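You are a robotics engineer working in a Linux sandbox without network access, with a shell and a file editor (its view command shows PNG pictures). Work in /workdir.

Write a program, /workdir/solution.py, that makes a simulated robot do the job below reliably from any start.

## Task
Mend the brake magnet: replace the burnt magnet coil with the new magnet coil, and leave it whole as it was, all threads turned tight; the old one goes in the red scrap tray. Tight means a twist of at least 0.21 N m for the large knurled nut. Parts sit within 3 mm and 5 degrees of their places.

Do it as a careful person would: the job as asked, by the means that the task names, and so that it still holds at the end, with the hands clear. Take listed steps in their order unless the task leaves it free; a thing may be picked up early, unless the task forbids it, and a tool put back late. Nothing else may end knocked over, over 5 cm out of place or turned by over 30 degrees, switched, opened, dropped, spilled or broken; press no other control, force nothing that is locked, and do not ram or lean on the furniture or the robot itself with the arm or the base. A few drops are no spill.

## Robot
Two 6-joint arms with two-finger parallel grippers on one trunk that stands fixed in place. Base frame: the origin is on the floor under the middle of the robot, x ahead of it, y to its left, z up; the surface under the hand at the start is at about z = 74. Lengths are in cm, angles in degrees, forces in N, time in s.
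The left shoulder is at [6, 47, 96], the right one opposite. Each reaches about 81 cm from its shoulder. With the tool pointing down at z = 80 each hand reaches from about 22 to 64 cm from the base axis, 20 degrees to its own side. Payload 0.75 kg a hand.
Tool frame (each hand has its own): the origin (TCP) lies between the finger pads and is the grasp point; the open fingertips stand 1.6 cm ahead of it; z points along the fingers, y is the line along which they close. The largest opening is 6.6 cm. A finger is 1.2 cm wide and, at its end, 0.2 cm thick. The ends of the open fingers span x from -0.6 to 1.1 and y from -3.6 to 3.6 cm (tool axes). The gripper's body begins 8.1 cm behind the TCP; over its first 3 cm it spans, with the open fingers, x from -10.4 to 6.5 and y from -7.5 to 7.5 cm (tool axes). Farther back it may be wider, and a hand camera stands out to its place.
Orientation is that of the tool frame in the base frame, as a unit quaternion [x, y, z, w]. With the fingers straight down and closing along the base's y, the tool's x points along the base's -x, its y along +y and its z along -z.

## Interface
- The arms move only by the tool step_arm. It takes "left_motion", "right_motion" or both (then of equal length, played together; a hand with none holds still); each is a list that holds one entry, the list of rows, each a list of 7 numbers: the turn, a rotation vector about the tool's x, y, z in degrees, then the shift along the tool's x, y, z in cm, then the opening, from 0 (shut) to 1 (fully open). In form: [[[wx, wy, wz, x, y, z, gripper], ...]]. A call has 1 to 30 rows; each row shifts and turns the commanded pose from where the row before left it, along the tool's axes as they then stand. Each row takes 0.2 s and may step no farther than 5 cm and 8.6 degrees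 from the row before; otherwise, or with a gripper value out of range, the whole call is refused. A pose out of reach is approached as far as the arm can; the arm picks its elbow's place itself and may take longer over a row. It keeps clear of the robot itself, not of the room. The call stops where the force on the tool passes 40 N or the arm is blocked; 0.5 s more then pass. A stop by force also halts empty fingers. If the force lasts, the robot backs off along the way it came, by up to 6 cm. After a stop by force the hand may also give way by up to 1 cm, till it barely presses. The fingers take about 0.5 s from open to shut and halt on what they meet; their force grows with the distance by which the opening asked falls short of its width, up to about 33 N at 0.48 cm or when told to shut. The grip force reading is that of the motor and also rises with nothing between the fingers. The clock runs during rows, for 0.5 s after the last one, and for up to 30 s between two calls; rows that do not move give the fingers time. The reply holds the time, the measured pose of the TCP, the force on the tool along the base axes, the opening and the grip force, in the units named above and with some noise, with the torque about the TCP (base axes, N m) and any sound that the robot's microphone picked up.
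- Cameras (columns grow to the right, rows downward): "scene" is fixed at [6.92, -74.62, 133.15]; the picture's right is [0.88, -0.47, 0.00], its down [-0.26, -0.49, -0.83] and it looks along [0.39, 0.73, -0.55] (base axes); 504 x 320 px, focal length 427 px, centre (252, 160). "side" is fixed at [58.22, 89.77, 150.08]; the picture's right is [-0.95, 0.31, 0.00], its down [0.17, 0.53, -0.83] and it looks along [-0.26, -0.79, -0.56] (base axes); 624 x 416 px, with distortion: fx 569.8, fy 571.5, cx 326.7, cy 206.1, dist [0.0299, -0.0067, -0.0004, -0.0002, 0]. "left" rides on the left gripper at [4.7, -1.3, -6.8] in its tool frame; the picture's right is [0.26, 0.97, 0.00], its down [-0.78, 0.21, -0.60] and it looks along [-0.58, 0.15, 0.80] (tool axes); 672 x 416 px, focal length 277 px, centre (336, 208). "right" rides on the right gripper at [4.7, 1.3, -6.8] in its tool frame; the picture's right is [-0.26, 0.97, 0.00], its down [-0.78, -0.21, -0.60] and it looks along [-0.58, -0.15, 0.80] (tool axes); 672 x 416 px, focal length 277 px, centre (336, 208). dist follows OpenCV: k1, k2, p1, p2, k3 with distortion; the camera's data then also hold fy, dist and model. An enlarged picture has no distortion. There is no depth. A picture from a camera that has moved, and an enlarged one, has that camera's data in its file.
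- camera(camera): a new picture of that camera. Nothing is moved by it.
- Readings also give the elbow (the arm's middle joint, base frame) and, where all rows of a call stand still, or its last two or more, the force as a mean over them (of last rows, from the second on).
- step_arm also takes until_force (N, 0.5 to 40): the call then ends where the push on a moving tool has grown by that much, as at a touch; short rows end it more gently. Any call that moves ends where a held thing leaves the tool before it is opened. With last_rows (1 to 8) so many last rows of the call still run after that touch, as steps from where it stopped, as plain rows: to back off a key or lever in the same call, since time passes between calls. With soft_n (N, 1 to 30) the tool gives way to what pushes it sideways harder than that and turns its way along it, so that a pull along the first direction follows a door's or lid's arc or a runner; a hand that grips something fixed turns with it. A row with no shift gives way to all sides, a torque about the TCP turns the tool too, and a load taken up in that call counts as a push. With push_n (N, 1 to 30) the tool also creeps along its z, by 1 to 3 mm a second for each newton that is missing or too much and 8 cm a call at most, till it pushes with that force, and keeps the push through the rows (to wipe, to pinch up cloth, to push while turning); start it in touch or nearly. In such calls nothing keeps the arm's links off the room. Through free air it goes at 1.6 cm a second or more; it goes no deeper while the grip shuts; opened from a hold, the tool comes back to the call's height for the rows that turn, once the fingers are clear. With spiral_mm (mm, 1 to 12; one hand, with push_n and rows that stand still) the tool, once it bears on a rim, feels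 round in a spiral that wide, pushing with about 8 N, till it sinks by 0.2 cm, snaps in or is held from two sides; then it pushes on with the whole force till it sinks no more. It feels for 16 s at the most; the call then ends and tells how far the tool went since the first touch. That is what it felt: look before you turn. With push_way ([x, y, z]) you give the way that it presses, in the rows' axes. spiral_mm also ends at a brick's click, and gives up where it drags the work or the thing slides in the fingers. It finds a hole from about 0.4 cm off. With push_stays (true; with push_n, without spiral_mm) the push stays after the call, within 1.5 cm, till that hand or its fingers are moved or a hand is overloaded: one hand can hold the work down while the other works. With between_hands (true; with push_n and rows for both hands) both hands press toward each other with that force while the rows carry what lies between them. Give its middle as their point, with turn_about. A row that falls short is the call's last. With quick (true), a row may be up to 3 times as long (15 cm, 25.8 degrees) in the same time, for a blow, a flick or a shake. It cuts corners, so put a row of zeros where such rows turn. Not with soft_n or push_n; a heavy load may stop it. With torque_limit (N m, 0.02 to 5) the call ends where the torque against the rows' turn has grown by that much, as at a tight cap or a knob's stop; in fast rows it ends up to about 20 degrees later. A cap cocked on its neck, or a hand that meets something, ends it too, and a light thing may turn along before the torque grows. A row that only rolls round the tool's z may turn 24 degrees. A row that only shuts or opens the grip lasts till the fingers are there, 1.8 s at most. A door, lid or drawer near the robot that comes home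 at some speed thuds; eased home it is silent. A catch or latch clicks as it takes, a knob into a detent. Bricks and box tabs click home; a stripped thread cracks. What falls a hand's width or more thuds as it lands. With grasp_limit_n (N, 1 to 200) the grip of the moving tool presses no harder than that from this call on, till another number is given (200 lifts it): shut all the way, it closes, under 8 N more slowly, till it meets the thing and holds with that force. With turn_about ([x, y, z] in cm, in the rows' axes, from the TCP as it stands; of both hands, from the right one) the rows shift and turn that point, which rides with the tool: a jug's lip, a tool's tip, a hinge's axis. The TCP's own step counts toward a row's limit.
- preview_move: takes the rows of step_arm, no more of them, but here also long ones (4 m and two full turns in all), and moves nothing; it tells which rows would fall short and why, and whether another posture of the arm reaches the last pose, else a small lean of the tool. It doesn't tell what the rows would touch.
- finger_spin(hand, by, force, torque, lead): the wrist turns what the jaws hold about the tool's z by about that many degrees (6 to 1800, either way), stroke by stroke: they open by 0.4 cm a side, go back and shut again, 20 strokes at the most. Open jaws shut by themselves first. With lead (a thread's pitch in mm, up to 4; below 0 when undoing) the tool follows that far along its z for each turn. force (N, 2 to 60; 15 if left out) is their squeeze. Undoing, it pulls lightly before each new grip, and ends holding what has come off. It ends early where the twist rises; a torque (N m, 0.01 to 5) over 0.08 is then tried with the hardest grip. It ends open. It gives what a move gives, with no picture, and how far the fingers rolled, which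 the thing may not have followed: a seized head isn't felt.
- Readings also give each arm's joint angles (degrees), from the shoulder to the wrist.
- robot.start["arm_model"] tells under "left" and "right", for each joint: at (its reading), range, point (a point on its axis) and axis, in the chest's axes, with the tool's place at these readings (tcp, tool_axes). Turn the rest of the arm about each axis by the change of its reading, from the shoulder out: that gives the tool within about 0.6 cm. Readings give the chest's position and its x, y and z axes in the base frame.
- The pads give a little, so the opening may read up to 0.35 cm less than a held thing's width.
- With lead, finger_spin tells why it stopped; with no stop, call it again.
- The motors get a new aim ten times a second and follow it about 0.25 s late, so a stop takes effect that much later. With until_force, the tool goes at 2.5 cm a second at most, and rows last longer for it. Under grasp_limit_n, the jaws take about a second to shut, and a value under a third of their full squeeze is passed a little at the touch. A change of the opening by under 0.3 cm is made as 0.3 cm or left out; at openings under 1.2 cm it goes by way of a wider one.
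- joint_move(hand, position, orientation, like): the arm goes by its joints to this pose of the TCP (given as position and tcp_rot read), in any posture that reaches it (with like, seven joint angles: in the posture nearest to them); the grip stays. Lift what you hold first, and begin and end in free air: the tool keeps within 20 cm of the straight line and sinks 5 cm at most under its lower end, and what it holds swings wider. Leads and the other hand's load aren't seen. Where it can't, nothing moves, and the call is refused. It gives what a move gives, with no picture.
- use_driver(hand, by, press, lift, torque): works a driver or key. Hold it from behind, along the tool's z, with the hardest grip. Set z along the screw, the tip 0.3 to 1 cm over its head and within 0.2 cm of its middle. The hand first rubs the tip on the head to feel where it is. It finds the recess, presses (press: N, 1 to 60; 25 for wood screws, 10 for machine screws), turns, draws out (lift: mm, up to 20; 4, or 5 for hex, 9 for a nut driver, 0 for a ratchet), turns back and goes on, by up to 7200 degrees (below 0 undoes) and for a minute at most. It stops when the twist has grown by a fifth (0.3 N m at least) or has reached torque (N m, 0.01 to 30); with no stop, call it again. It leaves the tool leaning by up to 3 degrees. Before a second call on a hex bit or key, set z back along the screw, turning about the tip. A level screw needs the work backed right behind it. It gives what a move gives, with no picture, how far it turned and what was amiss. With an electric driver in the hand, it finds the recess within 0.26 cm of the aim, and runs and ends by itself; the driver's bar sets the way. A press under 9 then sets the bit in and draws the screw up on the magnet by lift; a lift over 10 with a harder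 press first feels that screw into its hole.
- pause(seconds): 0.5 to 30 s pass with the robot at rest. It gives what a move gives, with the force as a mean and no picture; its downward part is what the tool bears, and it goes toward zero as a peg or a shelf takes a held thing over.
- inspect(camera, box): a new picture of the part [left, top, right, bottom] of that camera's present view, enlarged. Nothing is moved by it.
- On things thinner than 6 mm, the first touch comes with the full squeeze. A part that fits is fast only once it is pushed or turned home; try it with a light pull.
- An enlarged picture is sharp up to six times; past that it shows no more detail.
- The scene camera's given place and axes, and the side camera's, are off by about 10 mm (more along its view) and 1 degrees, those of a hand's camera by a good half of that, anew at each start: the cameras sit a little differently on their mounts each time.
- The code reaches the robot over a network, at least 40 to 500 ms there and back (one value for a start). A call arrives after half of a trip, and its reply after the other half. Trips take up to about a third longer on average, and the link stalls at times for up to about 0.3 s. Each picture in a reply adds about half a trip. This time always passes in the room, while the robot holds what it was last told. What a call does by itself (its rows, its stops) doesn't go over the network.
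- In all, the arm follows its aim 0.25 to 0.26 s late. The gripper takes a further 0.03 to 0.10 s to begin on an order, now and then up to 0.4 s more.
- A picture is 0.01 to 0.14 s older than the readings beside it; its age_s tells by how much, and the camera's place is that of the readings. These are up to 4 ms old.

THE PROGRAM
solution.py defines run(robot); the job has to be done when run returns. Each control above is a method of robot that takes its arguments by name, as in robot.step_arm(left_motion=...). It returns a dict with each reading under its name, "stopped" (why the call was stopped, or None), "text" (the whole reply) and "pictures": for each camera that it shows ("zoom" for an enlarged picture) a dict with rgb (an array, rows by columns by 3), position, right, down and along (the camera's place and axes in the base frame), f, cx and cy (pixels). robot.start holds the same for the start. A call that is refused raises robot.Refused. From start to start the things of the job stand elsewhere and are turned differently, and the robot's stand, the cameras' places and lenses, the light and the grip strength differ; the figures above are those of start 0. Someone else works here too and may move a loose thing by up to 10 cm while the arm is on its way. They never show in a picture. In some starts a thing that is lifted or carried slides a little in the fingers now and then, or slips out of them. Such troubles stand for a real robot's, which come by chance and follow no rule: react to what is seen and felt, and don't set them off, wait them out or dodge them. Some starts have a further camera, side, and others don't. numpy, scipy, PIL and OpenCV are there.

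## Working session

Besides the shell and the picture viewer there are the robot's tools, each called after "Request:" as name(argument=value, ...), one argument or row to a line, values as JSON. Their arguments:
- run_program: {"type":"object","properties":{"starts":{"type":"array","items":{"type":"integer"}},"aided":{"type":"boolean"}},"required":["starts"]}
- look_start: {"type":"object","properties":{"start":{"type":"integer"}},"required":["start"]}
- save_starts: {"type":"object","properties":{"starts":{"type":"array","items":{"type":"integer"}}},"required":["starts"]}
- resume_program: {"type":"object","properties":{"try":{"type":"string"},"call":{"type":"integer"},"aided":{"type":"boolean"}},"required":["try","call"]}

Start 0 reads:
time: 0.0
left_position: [34.7, 5.88, 99.13]
left_tcp_rot: [0.003, 1.0, 0.008, -0.005]
left_force: [0.4, -0.4, 0.3]
left_ft_torque: [-0.01, -0.03, 0.0]
left_gripper_width: 6.6
left_gripper_force: 0.2
left_joint angles: [55.1, 31.0, 0.0, 58.2, 0.1, 91.9, 54.8]
left_elbow: [17.81, 30.2, 118.68]
right_position: [39.81, -24.18, 102.61]
right_tcp_rot: [-0.002, 1.0, -0.004, -0.006]
right_force: [-0.1, -1.0, 0.3]
right_ft_torque: [0.0, -0.01, 0.02]
right_gripper_width: 6.6
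right_gripper_force: 0.1
right_joint angles: [34.0, 10.2, 0.0, 83.4, 0.0, 87.3, 33.8]
right_elbow: [15.18, -40.8, 124.5]
chest position: [-0.01, 0.02, 95.98]
chest axes: [[1.0, 0.0, 0.0], [0.0, 1.0, 0.0], [0.0, 0.0, 1.0]]
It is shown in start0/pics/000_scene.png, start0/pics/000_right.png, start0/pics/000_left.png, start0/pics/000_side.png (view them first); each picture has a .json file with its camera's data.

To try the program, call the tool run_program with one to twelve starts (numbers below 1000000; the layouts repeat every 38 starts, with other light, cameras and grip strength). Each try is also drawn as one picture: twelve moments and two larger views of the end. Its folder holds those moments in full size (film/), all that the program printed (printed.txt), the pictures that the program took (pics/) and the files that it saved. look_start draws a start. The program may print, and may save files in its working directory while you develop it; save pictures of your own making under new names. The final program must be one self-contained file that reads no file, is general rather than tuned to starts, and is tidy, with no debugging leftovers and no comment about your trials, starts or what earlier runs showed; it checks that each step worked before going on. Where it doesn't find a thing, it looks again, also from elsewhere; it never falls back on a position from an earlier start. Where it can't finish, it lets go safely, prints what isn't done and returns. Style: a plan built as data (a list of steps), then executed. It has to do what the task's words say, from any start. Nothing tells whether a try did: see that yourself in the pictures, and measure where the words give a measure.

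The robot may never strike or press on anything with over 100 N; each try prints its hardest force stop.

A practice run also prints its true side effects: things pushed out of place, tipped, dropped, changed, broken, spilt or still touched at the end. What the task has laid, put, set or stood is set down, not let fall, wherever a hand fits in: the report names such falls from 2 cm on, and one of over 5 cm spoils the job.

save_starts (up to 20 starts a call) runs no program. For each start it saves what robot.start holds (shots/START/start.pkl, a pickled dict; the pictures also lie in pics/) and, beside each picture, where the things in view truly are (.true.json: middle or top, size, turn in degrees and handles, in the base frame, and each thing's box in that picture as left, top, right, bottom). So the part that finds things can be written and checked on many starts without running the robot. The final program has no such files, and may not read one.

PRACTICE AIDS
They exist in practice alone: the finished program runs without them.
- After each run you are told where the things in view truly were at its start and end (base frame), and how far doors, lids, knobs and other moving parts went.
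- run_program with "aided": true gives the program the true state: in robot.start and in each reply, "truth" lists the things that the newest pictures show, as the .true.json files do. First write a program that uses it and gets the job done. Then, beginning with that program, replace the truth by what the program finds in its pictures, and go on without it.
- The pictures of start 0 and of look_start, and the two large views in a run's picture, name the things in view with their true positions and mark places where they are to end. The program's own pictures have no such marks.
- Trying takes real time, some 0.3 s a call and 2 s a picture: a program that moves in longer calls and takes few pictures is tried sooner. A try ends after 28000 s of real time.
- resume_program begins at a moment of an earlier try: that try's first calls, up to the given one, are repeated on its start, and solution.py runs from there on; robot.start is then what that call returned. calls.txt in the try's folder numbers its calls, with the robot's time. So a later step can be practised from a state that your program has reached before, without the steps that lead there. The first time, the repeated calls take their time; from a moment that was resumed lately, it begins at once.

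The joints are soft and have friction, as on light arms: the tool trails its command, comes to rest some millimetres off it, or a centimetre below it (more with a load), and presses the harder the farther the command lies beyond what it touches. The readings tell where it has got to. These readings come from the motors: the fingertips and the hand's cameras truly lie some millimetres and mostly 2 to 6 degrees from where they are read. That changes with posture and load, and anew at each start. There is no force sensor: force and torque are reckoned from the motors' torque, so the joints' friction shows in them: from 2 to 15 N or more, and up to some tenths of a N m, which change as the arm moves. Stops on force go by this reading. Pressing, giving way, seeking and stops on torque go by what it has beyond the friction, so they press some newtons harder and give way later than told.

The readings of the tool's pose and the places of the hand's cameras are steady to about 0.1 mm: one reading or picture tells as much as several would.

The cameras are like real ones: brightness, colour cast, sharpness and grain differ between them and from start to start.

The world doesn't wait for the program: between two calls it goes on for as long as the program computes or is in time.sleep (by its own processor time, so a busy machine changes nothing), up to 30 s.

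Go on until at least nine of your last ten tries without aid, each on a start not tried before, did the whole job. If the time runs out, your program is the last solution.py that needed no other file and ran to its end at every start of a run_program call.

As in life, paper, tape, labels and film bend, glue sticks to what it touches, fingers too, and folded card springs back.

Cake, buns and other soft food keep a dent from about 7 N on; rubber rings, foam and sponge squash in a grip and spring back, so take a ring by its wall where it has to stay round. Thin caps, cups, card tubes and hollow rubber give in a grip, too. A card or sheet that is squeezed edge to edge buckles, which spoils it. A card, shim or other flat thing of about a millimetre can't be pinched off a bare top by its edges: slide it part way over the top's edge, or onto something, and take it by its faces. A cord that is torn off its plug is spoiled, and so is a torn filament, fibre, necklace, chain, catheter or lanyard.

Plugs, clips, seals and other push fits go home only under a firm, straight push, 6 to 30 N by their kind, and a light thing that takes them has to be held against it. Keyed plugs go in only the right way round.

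```bash
cd /workdir; ls -laR . | head -50; cat start0/pics/*.json
```

```text
.:
total 16
drwxr-xr-x  4 agent agent 4096 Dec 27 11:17 .
drwxr-xr-x 22 root  root  4096 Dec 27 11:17 ..
drwxr-xr-x  2 agent agent 4096 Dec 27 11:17 pics
drwxr-xr-x  3 agent agent 4096 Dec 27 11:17 start0

./pics:
total 8
drwxr-xr-x 2 agent agent 4096 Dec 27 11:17 .
drwxr-xr-x 4 agent agent 4096 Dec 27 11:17 ..

./start0:
total 12
drwxr-xr-x 3 agent agent 4096 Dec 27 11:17 .
drwxr-xr-x 4 agent agent 4096 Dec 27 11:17 ..
drwxr-xr-x 2 agent agent 4096 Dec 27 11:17 pics

./start0/pics:
total 1384
drwxr-xr-x 2 agent agent   4096 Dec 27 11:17 .
drwxr-xr-x 3 agent agent   4096 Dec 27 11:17 ..
-rw-r--r-- 1 agent agent    193 Jan  1  1970 000_left.json
-rw-r--r-- 1 agent agent 366194 Jan  1  1970 000_left.png
-rw-r--r-- 1 agent agent    199 Jan  1  1970 000_right.json
-rw-r--r-- 1 agent agent 415226 Jan  1  1970 000_right.png
-rw-r--r-- 1 agent agent    196 Jan  1  1970 000_scene.json
-rw-r--r-- 1 agent agent 228367 Jan  1  1970 000_scene.png
-rw-r--r-- 1 agent agent    276 Jan  1  1970 000_side.json
-rw-r--r-- 1 agent agent 374248 Jan  1  1970 000_side.png
{"position": [30.01, 4.6, 105.96], "right": [-0.2512, 0.9679, 0.0157], "down": [0.784, 0.1939, 0.5897], "along": [0.5676, 0.1605, -0.8075], "f": 277.3, "cx": 336.0, "cy": 208.0, "age_s": 0.045}{"position": [35.08, -22.79, 109.48], "right": [0.2531, 0.9673, -0.0139], "down": [0.7842, -0.1968, 0.5885], "along": [0.5665, -0.1599, -0.8085], "f": 277.3, "cx": 336.0, "cy": 208.0, "age_s": 0.047}{"position": [6.92, -74.62, 133.15], "right": [0.8807, -0.4736, 0.0], "down": [-0.2616, -0.4864, -0.8337], "along": [0.3948, 0.7342, -0.5523], "f": 427.1, "cx": 252.0, "cy": 160.0, "age_s": 0.035}{"position": [58.22, 89.77, 150.08], "right": [-0.9507, 0.3102, 0.0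], "down": [0.1728, 0.5297, -0.8304], "along": [-0.2576, -0.7894, -0.5572], "f": 569.8, "cx": 326.7, "cy": 206.1, "fy": 571.5, "dist": [0.0299, -0.0067, -0.0004, -0.0002, 0], "model": "radial", "age_s": 0.023}
```

View /workdir/start0/pics/000_scene.png

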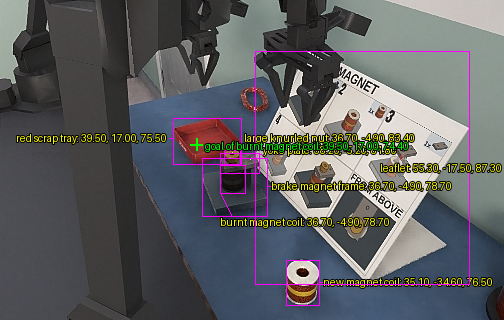

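View /workdir/start0/pics/000_right.png

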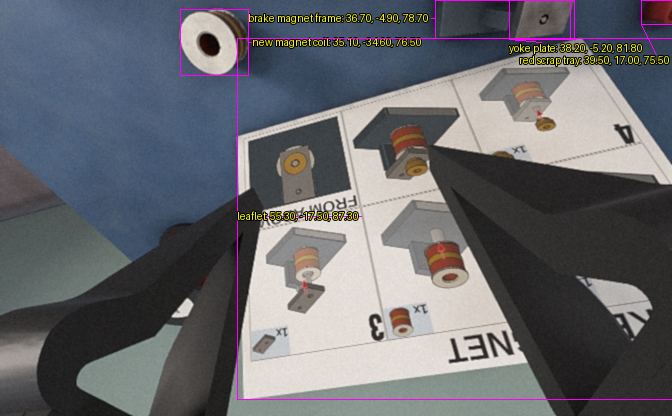

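View /workdir/start0/pics/000_left.png

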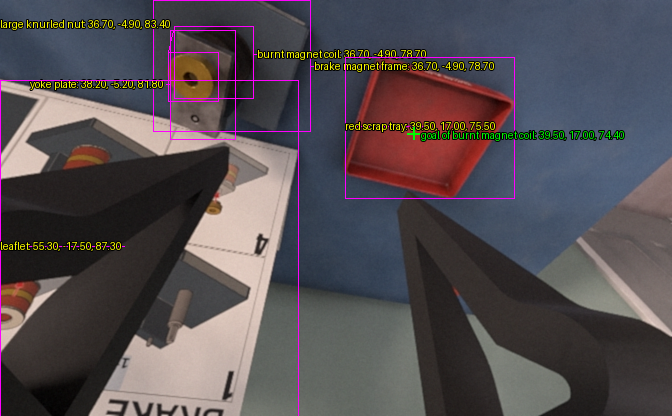

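View /workdir/start0/pics/000_side.png

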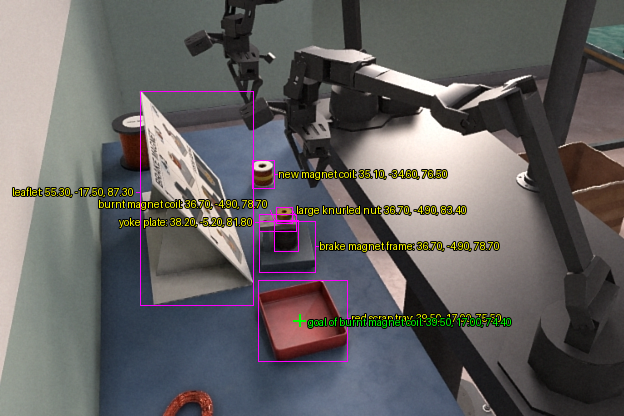

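Request:
save_starts(
  starts=[0,1,2,3,4,5,6,7,8,9,10,11,12,13,14,15,16,17,18,19],
)

```text
shots/0: start.pkl, pics/000_scene.true.json, pics/000_right.true.json, pics/000_left.true.json, pics/000_side.true.json
shots/1: start.pkl, pics/000_scene.true.json, pics/000_right.true.json, pics/000_left.true.json, pics/000_side.true.json
shots/2: start.pkl, pics/000_scene.true.json, pics/000_right.true.json, pics/000_left.true.json, pics/000_side.true.json
shots/3: start.pkl, pics/000_scene.true.json, pics/000_right.true.json, pics/000_left.true.json, pics/000_side.true.json
shots/4: start.pkl, pics/000_scene.true.json, pics/000_right.true.json, pics/000_left.true.json, pics/000_side.true.json
shots/5: start.pkl, pics/000_scene.true.json, pics/000_right.true.json, pics/000_left.true.json, pics/000_side.true.json
shots/6: start.pkl, pics/000_scene.true.json, pics/000_right.true.json, pics/000_left.true.json, pics/000_side.true.json
shots/7: start.pkl, pics/000_scene.true.json, pics/000_right.true.json, pics/000_left.true.json, pics/000_side.true.json
shots/8: start.pkl, pics/000_scene.true.json, pics/000_right.true.json, pics/000_left.true.json, pics/000_side.true.json
shots/9: start.pkl, pics/000_scene.true.json, pics/000_right.true.json, pics/000_left.true.json, pics/000_side.true.json
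shots/10: start.pkl, pics/000_scene.true.json, pics/000_right.true.json, pics/000_left.true.json, pics/000_side.true.json
shots/11: start.pkl, pics/000_scene.true.json, pics/000_right.true.json, pics/000_left.true.json, pics/000_side.true.json
shots/12: start.pkl, pics/000_scene.true.json, pics/000_right.true.json, pics/000_left.true.json, pics/000_side.true.json
shots/13: start.pkl, pics/000_scene.true.json, pics/000_right.true.json, pics/000_left.true.json, pics/000_side.true.json
shots/14: start.pkl, pics/000_scene.true.json, pics/000_right.true.json, pics/000_left.true.json, pics/000_side.true.json
shots/15: start.pkl, pics/000_scene.true.json, pics/000_right.true.json, pics/000_left.true.json, pics/000_side.true.json
shots/16: start.pkl, pics/000_scene.true.json, pics/000_right.true.json, pics/000_left.true.json, pics/000_side.true.json
shots/17: start.pkl, pics/000_scene.true.json, pics/000_right.true.json, pics/000_left.true.json, pics/000_side.true.json
shots/18: start.pkl, pics/000_scene.true.json, pics/000_right.true.json, pics/000_left.true.json, pics/000_side.true.json
shots/19: start.pkl, pics/000_scene.true.json, pics/000_right.true.json, pics/000_left.true.json, pics/000_side.true.json
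```

```bash
cd /workdir; nproc; free -g; python3 -V; python3 -c "import cv2, scipy, numpy; print(cv2.__version__, scipy.__version__, numpy.__version__)"; pip list 2>/dev/null | head -50
```

```text
2
               total        used        free      shared  buff/cache   available
Mem:               3           0           3           0           0           3
Swap:              0           0           0
Python 3.13.15
4.12.0 1.16.1 2.3.5
```

Request:
save_starts(
  starts=[20,21,22,23,24,25,26,27,28,29,30,31,32,33,34,35,36,37],
)

```text
shots/20: start.pkl, pics/000_scene.true.json, pics/000_right.true.json, pics/000_left.true.json, pics/000_side.true.json
shots/21: start.pkl, pics/000_scene.true.json, pics/000_right.true.json, pics/000_left.true.json, pics/000_side.true.json
shots/22: start.pkl, pics/000_scene.true.json, pics/000_right.true.json, pics/000_left.true.json, pics/000_side.true.json
shots/23: start.pkl, pics/000_scene.true.json, pics/000_right.true.json, pics/000_left.true.json, pics/000_side.true.json
shots/24: start.pkl, pics/000_scene.true.json, pics/000_right.true.json, pics/000_left.true.json, pics/000_side.true.json
shots/25: start.pkl, pics/000_scene.true.json, pics/000_right.true.json, pics/000_left.true.json, pics/000_side.true.json
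shots/26: start.pkl, pics/000_scene.true.json, pics/000_right.true.json, pics/000_left.true.json, pics/000_side.true.json
shots/27: start.pkl, pics/000_scene.true.json, pics/000_right.true.json, pics/000_left.true.json, pics/000_side.true.json
shots/28: start.pkl, pics/000_scene.true.json, pics/000_right.true.json, pics/000_left.true.json, pics/000_side.true.json
shots/29: start.pkl, pics/000_scene.true.json, pics/000_right.true.json, pics/000_left.true.json, pics/000_side.true.json
shots/30: start.pkl, pics/000_scene.true.json, pics/000_right.true.json, pics/000_left.true.json, pics/000_side.true.json
shots/31: start.pkl, pics/000_scene.true.json, pics/000_right.true.json, pics/000_left.true.json, pics/000_side.true.json
shots/32: start.pkl, pics/000_scene.true.json, pics/000_right.true.json, pics/000_left.true.json, pics/000_side.true.json
shots/33: start.pkl, pics/000_scene.true.json, pics/000_right.true.json, pics/000_left.true.json, pics/000_side.true.json
shots/34: start.pkl, pics/000_scene.true.json, pics/000_right.true.json, pics/000_left.true.json, pics/000_side.true.json
shots/35: start.pkl, pics/000_scene.true.json, pics/000_right.true.json, pics/000_left.true.json, pics/000_side.true.json
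shots/36: start.pkl, pics/000_scene.true.json, pics/000_right.true.json, pics/000_left.true.json, pics/000_side.true.json
shots/37: start.pkl, pics/000_scene.true.json, pics/000_right.true.json, pics/000_left.true.json, pics/000_side.true.json
```

```bash
cd /workdir; ls shots/0/pics; cat shots/0/pics/000_scene.true.json; echo; cat shots/0/pics/000_left.true.json; python3 -c "
import pickle
d=pickle.load(open('shots/0/start.pkl','rb'))
for k,v in d.items():
    if k=='pictures':
        for c,p in v.items(): print(c,{a:(b.shape if hasattr(b,'shape') and a=='rgb' else b) for a,b in p.items()})
    else: print(k,repr(v))
"
```

```text
000_left.json
000_left.png
000_left.true.json
000_right.json
000_right.png
000_right.true.json
000_scene.json
000_scene.png
000_scene.true.json
000_side.json
000_side.png
000_side.true.json
{"time_s": 0.0, "things": [{"name": "brake magnet frame", "centre": [36.7, -4.9, 78.7], "size": [13.0, 11.0, 9.5], "yaw": -99.0, "tilt": 0, "foot_top_z": [74.0, 83.5], "box": [202, 158, 267, 216]}, {"name": "new magnet coil", "centre": [35.1, -34.6, 76.5], "size": [5.1, 5.1, 5.0], "yaw": 129.0, "tilt": 0, "foot_top_z": [74.0, 79.0], "box": [286, 260, 319, 305]}, {"name": "yoke plate", "centre": [38.2, -5.2, 81.8], "size": [4.0, 7.5, 1.1], "yaw": -99.0, "tilt": 0, "foot_top_z": [81.3, 82.4], "box": [220, 153, 259, 173]}, {"name": "large knurled nut", "centre": [36.7, -4.9, 83.4], "size": [3.2, 3.0, 2.0], "yaw": -99.0, "tilt": 0, "foot_top_z": [82.4, 84.4], "box": [224, 150, 240, 165]}, {"name": "burnt magnet coil", "centre": [36.7, -4.9, 78.7], "size": [5.1, 5.1, 5.0], "yaw": -99.0, "tilt": 0, "foot_top_z": [76.2, 81.2], "box": [220, 165, 245, 193]}, {"name": "scrap", "top": [39.5, 17.0, 74.4], "size": [14.4, 12.4], "yaw": -90.0}, {"name": "leaflet", "centre":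 [55.3, -17.5, 87.3], "size": [42.0, 19.3, 26.5], "yaw": -90.0, "tilt": 0, "foot_top_z": [74.0, 100.5], "box": [255, 51, 469, 284]}, {"name": "red scrap tray", "centre": [39.5, 17.0, 75.5], "size": [15.0, 13.0, 3.0], "yaw": -90.0, "tilt": 0, "foot_top_z": [74.0, 77.0], "box": [173, 118, 241, 164]}]}
{"time_s": 0.0, "things": [{"name": "brake magnet frame", "centre": [36.7, -4.9, 78.7], "size": [13.0, 11.0, 9.5], "yaw": -99.0, "tilt": 0, "foot_top_z": [74.0, 83.5], "box": [153, 0, 310, 131]}, {"name": "new magnet coil", "centre": [35.1, -34.6, 76.5], "size": [5.1, 5.1, 5.0], "yaw": 129.0, "tilt": 0, "foot_top_z": [74.0, 79.0]}, {"name": "yoke plate", "centre": [38.2, -5.2, 81.8], "size": [4.0, 7.5, 1.1], "yaw": -99.0, "tilt": 0, "foot_top_z": [81.3, 82.4], "box": [170, 30, 235, 139]}, {"name": "large knurled nut", "centre": [36.7, -4.9, 83.4], "size": [3.2, 3.0, 2.0], "yaw": -99.0, "tilt": 0, "foot_top_z": [82.4, 84.4], "box": [168, 52, 218, 101]}, {"name": "burnt magnet coil", "centre": [36.7, -4.9, 78.7], "size": [5.1, 5.1, 5.0], "yaw": -99.0, "tilt": 0, "foot_top_z": [76.2, 81.2], "box": [174, 26, 253, 98]}, {"name": "scrap", "top": [39.5, 17.0, 74.4], "size": [14.4, 12.4], "yaw": -90.0}, {"name": "leaflet", "centre": [55.3, -17.5, 87.3], "size": [42.0, 19.3, 26.5], "yaw": -90.0, "tilt": 0, "foot_top_z": [74.0, 100.5], "box": [0, 80, 298, 416]}, {"name": "red scrap tray", "centre": [39.5, 17.0, 75.5], "size": [15.0, 13.0, 3.0], "yaw": -90.0, "tilt": 0, "foot_top_z": [74.0, 77.0], "box": [345, 57, 514, 198]}]}stopped None
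text 'time: 0.0\nleft_position: [34.7, 5.88, 99.13]\nleft_tcp_rot: [0.003, 1.0, 0.008, -0.005]\nleft_force: [0.4, -0.4, 0.3]\nleft_ft_torque: [-0.01, -0.03, 0.0]\nleft_gripper_width: 6.6\nleft_gripper_force: 0.2\nleft_joint angles: [55.1, 31.0, 0.0, 58.2, 0.1, 91.9, 54.8]\nleft_elbow: [17.81, 30.2, 118.68]\nright_position: [39.81, -24.18, 102.61]\nright_tcp_rot: [-0.002, 1.0, -0.004, -0.006]\nright_force: [-0.1, -1.0, 0.3]\nright_ft_torque: [0.0, -0.01, 0.02]\nright_gripper_width: 6.6\nright_gripper_force: 0.1\nright_joint angles: [34.0, 10.2, 0.0, 83.4, 0.0, 87.3, 33.8]\nright_elbow: [15.18, -40.8, 124.5]\nchest position: [-0.01, 0.02, 95.98]\nchest axes: [[1.0, 0.0, 0.0], [0.0, 1.0, 0.0], [0.0, 0.0, 1.0]]'
time 0.0
left_position [34.7, 5.88, 99.13]
left_tcp_rot [0.003, 1.0, 0.008, -0.005]
left_force [0.4, -0.4, 0.3]
left_ft_torque [-0.01, -0.03, 0.0]
left_gripper_width 6.6
left_gripper_force 0.2
left_joint angles [55.1, 31.0, 0.0, 58.2, 0.1, 91.9, 54.8]
left_elbow [17.81, 30.2, 118.68]
right_position [39.81, -24.18, 102.61]
right_tcp_rot [-0.002, 1.0, -0.004, -0.006]
right_force [-0.1, -1.0, 0.3]
right_ft_torque [0.0, -0.01, 0.02]
right_gripper_width 6.6
right_gripper_force 0.1
right_joint angles [34.0, 10.2, 0.0, 83.4, 0.0, 87.3, 33.8]
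right_elbow [15.18, -40.8, 124.5]
chest position [-0.01, 0.02, 95.98]
chest axes [[1.0, 0.0, 0.0], [0.0, 1.0, 0.0], [0.0, 0.0, 1.0]]
scene {'position': array([  6.92, -74.62, 133.15]), 'right': array([ 0.8807, -0.4736,  0.    ]), 'down': array([-0.2616, -0.4864, -0.8337]), 'along': array([ 0.3948,  0.7342, -0.5523]), 'f': 427.1, 'cx': 252.0, 'cy': 160.0, 'age_s': 0.035, 'rgb': (320, 504, 3)}
right {'position': array([ 35.08, -22.79, 109.48]), 'right': array([ 0.2531,  0.9673, -0.0139]), 'down': array([ 0.7842, -0.1968,  0.5885]), 'along': array([ 0.5665, -0.1599, -0.8085]), 'f': 277.3, 'cx': 336.0, 'cy': 208.0, 'age_s': 0.047, 'rgb': (416, 672, 3)}
left {'position': array([ 30.01,   4.6 , 105.96]), 'right': array([-0.2512,  0.9679,  0.0157]), 'down': array([0.784 , 0.1939, 0.5897]), 'along': array([ 0.5676,  0.1605, -0.8075]), 'f': 277.3, 'cx': 336.0, 'cy': 208.0, 'age_s': 0.045, 'rgb': (416, 672, 3)}
side {'position': array([ 58.22,  89.77, 150.08]), 'right': array([-0.9507,  0.3102,  0.    ]), 'down': array([ 0.1728,  0.5297, -0.8304]), 'along': array([-0.2576, -0.7894, -0.5572]), 'f': 569.8, 'cx': 326.7, 'cy': 206.1, 'fy': 571.5, 'dist': array([ 0.0299, -0.0067, -0.0004, -0.0002,  0.    ]), 'model': 'radial', 'age_s': 0.023, 'rgb': (416, 624, 3)}
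arm_model {'left': {'at': [55.09, 30.96, 0.0, 58.23, 0.06, 91.92, 54.77], 'range': [[-175.0, 175.0], [-104.0, 70.0], [0.0, 0.0], [2.0, 178.0], [-175.0, 175.0], [-105.0, 126.0], [-175.0, 175.0]], 'point': [[6.0, 47.0, -4.8], [6.0, 47.0, 0.0], [6.0, 47.0, 0.0], [17.76, 30.16, 22.66], [29.2, 13.76, 22.95], [34.92, 5.56, 23.09], [34.8, 5.72, 12.62]], 'axis': [[0.0, 0.0, -1.0], [0.82, 0.5723, 0.0], [0.0, 0.0, 0.0], [0.82, 0.5723, 0.0], [-0.5723, 0.8199, -0.0142], [0.82, 0.5723, -0.001], [0.0119, -0.0153, 0.9998]], 'slides': [False, False, False, False, False, False, False], 'tcp': [34.69, 5.87, 3.12], 'tool_axes': [[-0.9999, 0.0047, 0.0112], [0.0049, 0.9999, 0.0153], [-0.0111, 0.0153, -0.9998]]}, 'right': {'at': [34.03, 10.17, 0.0, 83.44, 0.02, 87.31, 33.81], 'range': [[-175.0, 175.0], [-104.0, 70.0], [0.0, 0.0], [2.0, 178.0], [-175.0, 175.0], [-105.0, 126.0], [-175.0, 175.0]], 'point': [[6.0, -47.0, -4.81], [6.0, -47.0, 0.0], [6.0, -47.0, 0.0], [15.25, -40.76, 28.48], [31.79, -29.59, 27.22], [40.06, -24.0, 26.59], [39.92, -24.09, 16.12]], 'axis': [[0.0, 0.0, 1.0], [-0.5596, 0.8288, 0.0], [0.0, 0.0, 0.0], [-0.5596, 0.8288, 0.0], [0.8271, 0.5585, -0.0629], [-0.5596, 0.8288, 0.0003], [-0.0135, -0.0087, -0.9999]], 'slides': [False, False, False, False, False, False, False], 'tcp': [39.8, -24.18, 6.62], 'tool_axes': [[-0.9999, -0.0029, 0.0127], [-0.003, 1.0, -0.0086], [-0.0127, -0.0087, -0.9999]]}}
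```

```bash
cd /workdir; cat > tab.py <<'E'
import json,pickle,numpy as np
for s in range(38):
    t=json.load(open(f'shots/{s}/pics/000_scene.true.json'))['things']
    d=pickle.load(open(f'shots/{s}/start.pkl','rb'))
    T={x['name']:x for x in t}
    o=f"{s:2d} "
    for n in ['brake magnet frame','yoke plate','new magnet coil','red scrap tray','leaflet']:
        x=T.get(n)
        o+= f"| {x['centre']} {x['yaw']:.0f} " if x else '| none '
    print(o, list(d['pictures']))
    print('     ',[ (x['name'],x['size']) for x in t if x['name'] not in ('scrap',)] if s<3 else [x['size'] for x in t if x['name']!='scrap'], d['left_position'],d['right_position'],d['chest position'])
E
python3 tab.py
```

```text
 0 | [36.7, -4.9, 78.7] -99 | [38.2, -5.2, 81.8] -99 | [35.1, -34.6, 76.5] 129 | [39.5, 17.0, 75.5] -90 | [55.3, -17.5, 87.3] -90  ['scene', 'right', 'left', 'side']
      [('brake magnet frame', [13.0, 11.0, 9.5]), ('new magnet coil', [5.1, 5.1, 5.0]), ('yoke plate', [4.0, 7.5, 1.1]), ('large knurled nut', [3.2, 3.0, 2.0]), ('burnt magnet coil', [5.1, 5.1, 5.0]), ('leaflet', [42.0, 19.3, 26.5]), ('red scrap tray', [15.0, 13.0, 3.0])] [34.7, 5.88, 99.13] [39.81, -24.18, 102.61] [-0.01, 0.02, 95.98]
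 1 | [39.7, -4.2, 78.7] -7 | [39.9, -2.6, 81.8] -7 | [44.8, -29.6, 76.5] -97 | [39.5, 22.0, 75.5] -90 | [60.7, 3.6, 87.3] -87  ['scene', 'right', 'left', 'side']
      [('brake magnet frame', [13.0, 11.0, 9.5]), ('new magnet coil', [5.1, 5.1, 5.0]), ('yoke plate', [4.0, 7.5, 1.1]), ('large knurled nut', [3.2, 3.0, 2.0]), ('burnt magnet coil', [5.1, 5.1, 5.0]), ('red scrap tray', [15.0, 13.0, 3.0]), ('leaflet', [42.0, 19.3, 26.5])] [33.29, 11.71, 99.25] [37.04, -19.13, 101.77] [0.0, -0.01, 96.01]
 2 | [34.7, -8.5, 78.7] -83 | [36.3, -8.3, 81.8] -83 | [37.5, -24.9, 76.5] 160 | [39.5, 27.0, 75.5] -90 | [59.7, -6.1, 87.3] -92  ['scene', 'right', 'left', 'side']
      [('brake magnet frame', [13.0, 11.0, 9.5]), ('new magnet coil', [5.1, 5.1, 5.0]), ('yoke plate', [4.0, 7.5, 1.1]), ('large knurled nut', [3.2, 3.0, 2.0]), ('burnt magnet coil', [5.1, 5.1, 5.0]), ('red scrap tray', [15.0, 13.0, 3.0]), ('leaflet', [42.0, 19.3, 26.5])] [28.04, 7.01, 104.7] [34.24, -23.87, 108.21] [-0.02, -0.01, 96.02]
 3 | [37.0, -9.5, 78.7] -83 | [38.5, -9.3, 81.8] -83 | [43.4, -26.6, 76.5] -94 | [39.5, 17.0, 75.5] -90 | [58.8, -7.5, 87.3] -89  ['scene', 'right', 'left', 'side']
      [[13.0, 11.0, 9.5], [5.1, 5.1, 5.0], [4.0, 7.5, 1.1], [3.2, 3.0, 2.0], [5.1, 5.1, 5.0], [15.0, 13.0, 3.0], [42.0, 19.3, 26.5]] [34.4, 7.84, 99.21] [39.03, -27.97, 107.51] [-0.01, -0.01, 96.0]
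 4 | [51.8, 14.8, 78.7] -54 | [53.0, 15.7, 81.8] -54 | [49.2, -19.9, 76.5] 93 | [49.5, 37.0, 75.5] -90 | none  ['scene', 'right', 'left', 'side']
      [[13.0, 11.0, 9.5], [5.1, 5.1, 5.0], [4.0, 7.5, 1.1], [3.2, 3.0, 2.0], [5.1, 5.1, 5.0], [15.0, 13.0, 3.0]] [33.74, 24.64, 106.35] [34.51, -6.98, 99.18] [-0.0, 0.01, 96.01]
 5 | [44.2, 5.3, 78.7] -145 | [45.0, 4.0, 81.8] -145 | [43.9, -9.5, 76.5] 158 | [49.5, 27.0, 75.5] -90 | none  ['scene', 'right', 'left', 'side']
      [[13.0, 11.0, 9.5], [5.1, 5.1, 5.0], [4.0, 7.5, 1.1], [3.2, 3.0, 2.0], [5.1, 5.1, 5.0], [15.0, 13.0, 3.0]] [34.34, 23.84, 106.63] [27.19, -9.65, 106.34] [-0.01, 0.01, 96.0]
 6 | [38.0, -18.2, 78.7] -53 | [39.2, -17.3, 81.8] -53 | [52.9, -10.3, 76.5] 170 | [44.5, 22.0, 75.5] -90 | [68.3, -5.0, 87.3] -90  ['scene', 'right', 'left', 'side']
      [[13.0, 11.0, 9.5], [5.1, 5.1, 5.0], [4.0, 7.5, 1.1], [3.2, 3.0, 2.0], [5.1, 5.1, 5.0], [15.0, 13.0, 3.0], [42.0, 19.3, 26.5], [12.5, 12.5, 11.6]] [35.11, 2.22, 99.09] [40.55, -30.6, 104.36] [-0.0, -0.0, 96.0]
 7 | [43.0, -4.3, 78.7] -100 | [44.5, -4.6, 81.8] -100 | [36.6, -26.8, 76.5] 175 | [44.5, 22.0, 75.5] -90 | none  ['scene', 'right', 'left', 'side']
      [[13.0, 11.0, 9.5], [5.1, 5.1, 5.0], [4.0, 7.5, 1.1], [3.2, 3.0, 2.0], [5.1, 5.1, 5.0], [15.0, 13.0, 3.0]] [27.62, 8.51, 107.74] [31.47, -16.1, 110.65] [-0.01, -0.0, 95.99]
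 8 | [45.0, 4.5, 78.7] -109 | [46.4, 4.0, 81.8] -109 | [45.0, -18.1, 76.5] 114 | [44.5, 27.0, 75.5] -90 | [65.6, -5.6, 87.3] -92  ['scene', 'right', 'left', 'side']
      [[13.0, 11.0, 9.5], [5.1, 5.1, 5.0], [4.0, 7.5, 1.1], [3.2, 3.0, 2.0], [5.1, 5.1, 5.0], [42.0, 19.3, 26.5], [15.0, 13.0, 3.0]] [34.63, 23.49, 108.67] [33.99, -9.07, 99.2] [-0.02, 0.01, 96.01]
 9 | [42.6, -3.1, 78.7] -62 | [44.0, -2.4, 81.8] -62 | [36.8, 14.3, 76.5] -33 | [39.5, 32.0, 75.5] -90 | [62.7, 2.7, 87.3] -89  ['scene', 'right', 'left', 'side']
      [[13.0, 11.0, 9.5], [5.1, 5.1, 5.0], [4.0, 7.5, 1.1], [3.2, 3.0, 2.0], [5.1, 5.1, 5.0], [15.0, 13.0, 3.0], [42.0, 19.3, 26.5]] [30.28, 18.38, 111.66] [27.48, -8.66, 107.42] [-0.02, -0.01, 96.0]
10 | [33.6, -9.2, 78.7] -65 | [35.0, -8.6, 81.8] -65 | [39.9, -21.7, 76.5] 86 | [34.5, 22.0, 75.5] -90 | [56.2, -9.6, 87.3] -85  ['scene', 'right', 'left', 'side']
      [[13.0, 11.0, 9.5], [5.1, 5.1, 5.0], [4.0, 7.5, 1.1], [3.2, 3.0, 2.0], [5.1, 5.1, 5.0], [15.0, 13.0, 3.0], [42.0, 19.3, 26.5], [12.5, 12.5, 11.6]] [34.5, 6.94, 103.52] [34.84, -23.0, 104.08] [-0.0, -0.0, 95.99]
11 | [46.3, 4.2, 78.7] -39 | [47.3, 5.4, 81.8] -39 | [52.3, -13.1, 76.5] -135 | [49.5, 27.0, 75.5] -90 | none  ['scene', 'right', 'left', 'side']
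      [[13.0, 11.0, 9.5], [5.1, 5.1, 5.0], [4.0, 7.5, 1.1], [3.2, 3.0, 2.0], [5.1, 5.1, 5.0], [15.0, 13.0, 3.0]] [32.2, 14.47, 106.12] [27.81, -7.81, 106.96] [-0.0, 0.0, 96.01]
12 | [32.4, 14.4, 78.7] -67 | [33.8, 15.0, 81.8] -67 | [44.8, -15.7, 76.5] -159 | [39.5, 37.0, 75.5] -90 | [60.6, 16.7, 87.3] -85  ['scene', 'right', 'left', 'side']
      [[13.0, 11.0, 9.5], [5.1, 5.1, 5.0], [4.0, 7.5, 1.1], [3.2, 3.0, 2.0], [5.1, 5.1, 5.0], [15.0, 13.0, 3.0], [42.0, 19.3, 26.5]] [36.53, 32.07, 106.12] [28.81, 0.8, 103.96] [-0.02, 0.0, 96.01]
13 | [42.3, 9.0, 78.7] -81 | [43.9, 9.3, 81.8] -81 | [48.0, -11.9, 76.5] -22 | [44.5, 27.0, 75.5] -90 | [65.9, 0.8, 87.3] -93  ['scene', 'right', 'left', 'side']
      [[13.0, 11.0, 9.5], [5.1, 5.1, 5.0], [4.0, 7.5, 1.1], [3.2, 3.0, 2.0], [5.1, 5.1, 5.0], [42.0, 19.3, 26.5], [15.0, 13.0, 3.0]] [33.05, 25.6, 108.06] [34.84, -5.06, 99.17] [-0.0, -0.0, 96.01]
14 | [36.6, 13.6, 78.7] -109 | [38.1, 13.1, 81.8] -109 | [32.3, -9.0, 76.5] -114 | [34.5, 32.0, 75.5] -90 | [56.2, 6.3, 87.3] -89  ['scene', 'right', 'left', 'side']
      [[13.0, 11.0, 9.5], [5.1, 5.1, 5.0], [4.0, 7.5, 1.1], [3.2, 3.0, 2.0], [5.1, 5.1, 5.0], [42.0, 19.3, 26.5], [15.0, 13.0, 3.0]] [33.96, 37.72, 112.21] [28.77, 0.52, 99.14] [0.01, 0.01, 96.0]
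15 | [42.0, 8.8, 78.7] -131 | [43.1, 7.7, 81.8] -131 | [42.0, -5.7, 76.5] 168 | [39.5, 32.0, 75.5] -90 | [62.9, 5.0, 87.3] -90  ['scene', 'right', 'left', 'side']
      [[13.0, 11.0, 9.5], [5.1, 5.1, 5.0], [4.0, 7.5, 1.1], [3.2, 3.0, 2.0], [5.1, 5.1, 5.0], [42.0, 19.3, 26.5], [15.0, 13.0, 3.0]] [32.58, 26.2, 111.23] [34.66, -6.39, 101.49] [-0.0, 0.0, 95.99]
16 | [35.7, -14.4, 78.7] -118 | [37.1, -15.1, 81.8] -118 | [41.9, -39.3, 76.5] -3 | [34.5, 17.0, 75.5] -90 | [55.3, -10.3, 87.3] -91  ['scene', 'right', 'left', 'side']
      [[13.0, 11.0, 9.5], [5.1, 5.1, 5.0], [4.0, 7.5, 1.1], [3.2, 3.0, 2.0], [5.1, 5.1, 5.0], [15.0, 13.0, 3.0], [42.0, 19.3, 26.5], [12.5, 12.5, 11.6]] [35.05, 2.6, 101.33] [39.49, -36.77, 104.88] [0.01, -0.01, 95.99]
17 | [45.1, -2.8, 78.7] -78 | [46.6, -2.5, 81.8] -78 | [41.3, -24.2, 76.5] 34 | [44.5, 32.0, 75.5] -90 | [64.6, -6.5, 87.3] -94  ['scene', 'right', 'left', 'side']
      [[13.0, 11.0, 9.5], [5.1, 5.1, 5.0], [4.0, 7.5, 1.1], [3.2, 3.0, 2.0], [5.1, 5.1, 5.0], [15.0, 13.0, 3.0], [42.0, 19.3, 26.5]] [38.16, 16.91, 99.27] [31.03, -16.91, 107.98] [-0.01, 0.01, 96.0]
18 | [42.3, -10.2, 78.7] -91 | [43.8, -10.2, 81.8] -91 | [39.8, 6.4, 76.5] 71 | [39.5, 22.0, 75.5] -90 | [60.4, -6.1, 87.3] -91  ['scene', 'right', 'left', 'side']
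      [[13.0, 11.0, 9.5], [5.1, 5.1, 5.0], [4.0, 7.5, 1.1], [3.2, 3.0, 2.0], [5.1, 5.1, 5.0], [15.0, 13.0, 3.0], [42.0, 19.3, 26.5]] [26.64, 11.44, 108.13] [30.39, -17.99, 107.46] [-0.0, 0.0, 96.01]
19 | [36.1, 10.8, 78.7] -123 | [37.4, 10.0, 81.8] -123 | [28.7, -15.7, 76.5] 68 | [34.5, 32.0, 75.5] -90 | [57.6, 8.4, 87.3] -91  ['scene', 'right', 'left', 'side']
      [[13.0, 11.0, 9.5], [5.1, 5.1, 5.0], [4.0, 7.5, 1.1], [3.2, 3.0, 2.0], [5.1, 5.1, 5.0], [15.0, 13.0, 3.0], [42.0, 19.3, 26.5]] [33.33, 25.29, 108.05] [28.34, -5.52, 106.71] [0.01, 0.01, 95.99]
20 | [44.2, -10.5, 78.7] -64 | [45.6, -9.8, 81.8] -64 | [42.0, -24.4, 76.5] -99 | [44.5, 17.0, 75.5] -90 | [65.9, -6.2, 87.3] -89  ['scene', 'right', 'left', 'side']
      [[13.0, 11.0, 9.5], [5.1, 5.1, 5.0], [4.0, 7.5, 1.1], [3.2, 3.0, 2.0], [5.1, 5.1, 5.0], [15.0, 13.0, 3.0], [42.0, 19.3, 26.5]] [28.08, 6.5, 104.38] [39.24, -31.72, 105.37] [-0.01, 0.01, 96.0]
21 | [46.5, -5.3, 78.7] -59 | [47.8, -4.5, 81.8] -59 | [47.8, -23.3, 76.5] -3 | [44.5, 22.0, 75.5] -90 | [66.7, -7.3, 87.3] -88  ['scene', 'right', 'left', 'side']
      [[13.0, 11.0, 9.5], [5.1, 5.1, 5.0], [4.0, 7.5, 1.1], [3.2, 3.0, 2.0], [5.1, 5.1, 5.0], [15.0, 13.0, 3.0], [42.0, 19.3, 26.5]] [32.58, 13.54, 99.29] [32.57, -13.57, 103.49] [0.0, -0.01, 96.0]
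22 | [39.4, 8.1, 78.7] -97 | [40.9, 8.0, 81.8] -97 | [43.2, -6.1, 76.5] -53 | [39.5, 37.0, 75.5] -90 | [60.3, 21.3, 87.3] -94  ['scene', 'right', 'left', 'side']
      [[13.0, 11.0, 9.5], [5.1, 5.1, 5.0], [4.0, 7.5, 1.1], [3.2, 3.0, 2.0], [5.1, 5.1, 5.0], [15.0, 13.0, 3.0], [42.0, 19.3, 26.5]] [38.47, 27.31, 103.71] [28.25, -5.53, 104.01] [0.01, 0.0, 95.99]
23 | [38.0, -4.7, 78.7] -137 | [39.0, -5.8, 81.8] -137 | [46.8, -17.9, 76.5] -106 | [44.5, 32.0, 75.5] -90 | [65.4, -1.8, 87.3] -82  ['scene', 'right', 'left', 'side']
      [[13.0, 11.0, 9.5], [5.1, 5.1, 5.0], [4.0, 7.5, 1.1], [3.2, 3.0, 2.0], [5.1, 5.1, 5.0], [42.0, 19.3, 26.5], [15.0, 13.0, 3.0]] [27.38, 9.22, 105.42] [31.57, -15.81, 104.01] [-0.0, 0.01, 96.01]
24 | [42.8, 3.1, 78.7] -84 | [44.3, 3.3, 81.8] -84 | [55.1, -10.9, 76.5] -132 | [49.5, 27.0, 75.5] -90 | none  ['scene', 'right', 'left', 'side']
      [[13.0, 11.0, 9.5], [5.1, 5.1, 5.0], [4.0, 7.5, 1.1], [3.2, 3.0, 2.0], [5.1, 5.1, 5.0], [15.0, 13.0, 3.0]] [36.6, 20.06, 104.51] [26.91, -10.46, 107.28] [0.01, -0.02, 96.0]
25 | [47.1, 9.4, 78.7] -69 | [48.5, 10.0, 81.8] -69 | [52.0, -7.2, 76.5] 126 | [44.5, 32.0, 75.5] -90 | [67.9, 6.4, 87.3] -90  ['scene', 'right', 'left', 'side']
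      [[13.0, 11.0, 9.5], [5.1, 5.1, 5.0], [4.0, 7.5, 1.1], [3.2, 3.0, 2.0], [5.1, 5.1, 5.0], [15.0, 13.0, 3.0], [42.0, 19.3, 26.5]] [33.13, 25.52, 109.34] [34.29, -7.84, 99.2] [-0.0, 0.01, 96.01]
26 | [34.8, -13.0, 78.7] -125 | [36.1, -13.9, 81.8] -125 | [33.3, -34.0, 76.5] -2 | [39.5, 17.0, 75.5] -90 | [58.9, -1.5, 87.3] -94  ['scene', 'right', 'left', 'side']
      [[13.0, 11.0, 9.5], [5.1, 5.1, 5.0], [4.0, 7.5, 1.1], [3.2, 3.0, 2.0], [5.1, 5.1, 5.0], [15.0, 13.0, 3.0], [42.0, 19.3, 26.5]] [28.72, 2.0, 103.52] [33.96, -32.71, 108.17] [-0.0, -0.0, 95.99]
27 | [43.9, 8.0, 78.7] -114 | [45.3, 7.4, 81.8] -114 | [49.5, -16.4, 76.5] -150 | [49.5, 32.0, 75.5] -90 | [68.3, 3.0, 87.3] -90  ['scene', 'right', 'left', 'side']
      [[13.0, 11.0, 9.5], [5.1, 5.1, 5.0], [4.0, 7.5, 1.1], [3.2, 3.0, 2.0], [5.1, 5.1, 5.0], [42.0, 19.3, 26.5], [15.0, 13.0, 3.0]] [30.5, 17.97, 112.09] [33.45, -11.08, 99.24] [-0.01, -0.0, 96.02]
28 | [50.7, 10.4, 78.7] -53 | [51.9, 11.3, 81.8] -53 | [56.4, -26.8, 76.5] 100 | [49.5, 32.0, 75.5] -90 | none  ['scene', 'right', 'left', 'side']
      [[13.0, 11.0, 9.5], [5.1, 5.1, 5.0], [4.0, 7.5, 1.1], [3.2, 3.0, 2.0], [5.1, 5.1, 5.0], [15.0, 13.0, 3.0]] [30.05, 18.67, 110.45] [28.52, -4.3, 107.09] [0.01, 0.01, 95.99]
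29 | [38.1, 7.5, 78.7] -42 | [39.2, 8.7, 81.8] -42 | [54.8, -27.7, 76.5] -84 | [44.5, 27.0, 75.5] -90 | [64.5, 4.8, 87.3] -84  ['scene', 'right', 'left', 'side']
      [[13.0, 11.0, 9.5], [5.1, 5.1, 5.0], [4.0, 7.5, 1.1], [3.2, 3.0, 2.0], [5.1, 5.1, 5.0], [15.0, 13.0, 3.0], [42.0, 19.3, 26.5]] [35.43, 22.04, 104.25] [28.23, -5.85, 106.84] [-0.01, 0.01, 96.0]
30 | [43.1, -10.7, 78.7] -126 | [44.3, -11.6, 81.8] -126 | [57.3, -17.6, 76.5] 34 | [49.5, 17.0, 75.5] -90 | none  ['scene', 'right', 'left', 'side']
      [[13.0, 11.0, 9.5], [5.1, 5.1, 5.0], [4.0, 7.5, 1.1], [3.2, 3.0, 2.0], [5.1, 5.1, 5.0], [15.0, 13.0, 3.0]] [33.61, 10.74, 99.25] [31.01, -16.94, 109.86] [-0.0, -0.0, 95.98]
31 | [37.5, -10.5, 78.7] -88 | [39.0, -10.4, 81.8] -88 | [35.5, -35.3, 76.5] -151 | [34.5, 22.0, 75.5] -90 | [56.8, -17.1, 87.3] -90  ['scene', 'right', 'left', 'side']
      [[13.0, 11.0, 9.5], [5.1, 5.1, 5.0], [4.0, 7.5, 1.1], [3.2, 3.0, 2.0], [5.1, 5.1, 5.0], [15.0, 13.0, 3.0], [42.0, 19.3, 26.5], [12.5, 12.5, 11.6]] [34.81, 5.21, 99.13] [35.23, -22.45, 104.9] [0.01, -0.01, 96.0]
32 | [33.7, 6.5, 78.7] -49 | [34.9, 7.6, 81.8] -49 | [35.9, -12.8, 76.5] 97 | [39.5, 32.0, 75.5] -90 | [53.8, 1.4, 87.3] -89  ['scene', 'right', 'left', 'side']
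      [[13.0, 11.0, 9.5], [5.1, 5.1, 5.0], [4.0, 7.5, 1.1], [3.2, 3.0, 2.0], [5.1, 5.1, 5.0], [42.0, 19.3, 26.5], [15.0, 13.0, 3.0]] [37.12, 28.06, 107.48] [34.16, -8.58, 99.18] [-0.0, -0.02, 95.99]
33 | [35.4, 1.3, 78.7] -62 | [36.7, 2.0, 81.8] -62 | [37.0, -30.0, 76.5] 32 | [39.5, 22.0, 75.5] -90 | [57.4, -13.1, 87.3] -83  ['scene', 'right', 'left', 'side']
      [[13.0, 11.0, 9.5], [5.1, 5.1, 5.0], [4.0, 7.5, 1.1], [3.2, 3.0, 2.0], [5.1, 5.1, 5.0], [42.0, 19.3, 26.5], [15.0, 13.0, 3.0]] [31.6, 15.76, 105.56] [32.85, -12.8, 99.31] [0.01, 0.0, 96.0]
34 | [39.2, -13.5, 78.7] -89 | [40.8, -13.5, 81.8] -89 | [50.5, -12.4, 76.5] -146 | [44.5, 12.0, 75.5] -90 | [68.1, -9.6, 87.3] -90  ['scene', 'right', 'left', 'side']
      [[13.0, 11.0, 9.5], [5.1, 5.1, 5.0], [4.0, 7.5, 1.1], [3.2, 3.0, 2.0], [5.1, 5.1, 5.0], [15.0, 13.0, 3.0], [42.0, 19.3, 26.5]] [34.97, 3.97, 99.11] [34.65, -23.38, 104.08] [0.01, 0.01, 95.98]
35 | [47.1, -4.1, 78.7] -128 | [48.3, -5.1, 81.8] -128 | [53.6, -32.0, 76.5] -70 | [49.5, 17.0, 75.5] -90 | [70.3, -20.3, 87.3] -94  ['scene', 'right', 'left', 'side']
      [[13.0, 11.0, 9.5], [5.1, 5.1, 5.0], [4.0, 7.5, 1.1], [3.2, 3.0, 2.0], [5.1, 5.1, 5.0], [15.0, 13.0, 3.0], [42.0, 19.3, 26.5]] [32.99, 12.56, 99.31] [31.83, -15.32, 104.21] [0.01, 0.0, 96.01]
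36 | [44.1, 6.7, 78.7] -85 | [45.6, 6.9, 81.8] -85 | [58.0, -17.3, 76.5] -107 | [44.5, 37.0, 75.5] -90 | [64.1, 10.6, 87.3] -91  ['scene', 'right', 'left', 'side']
      [[13.0, 11.0, 9.5], [5.1, 5.1, 5.0], [4.0, 7.5, 1.1], [3.2, 3.0, 2.0], [5.1, 5.1, 5.0], [15.0, 13.0, 3.0], [42.0, 19.3, 26.5]] [38.83, 29.55, 107.63] [34.62, -6.59, 101.86] [-0.01, -0.01, 96.01]
37 | [46.4, -4.2, 78.7] -133 | [47.5, -5.3, 81.8] -133 | [42.1, -18.9, 76.5] 102 | [49.5, 17.0, 75.5] -90 | none  ['scene', 'right', 'left', 'side']
      [[13.0, 11.0, 9.5], [5.1, 5.1, 5.0], [4.0, 7.5, 1.1], [3.2, 3.0, 2.0], [5.1, 5.1, 5.0], [15.0, 13.0, 3.0]] [27.27, 9.64, 105.55] [30.39, -18.05, 110.63] [0.01, -0.01, 96.02]
```

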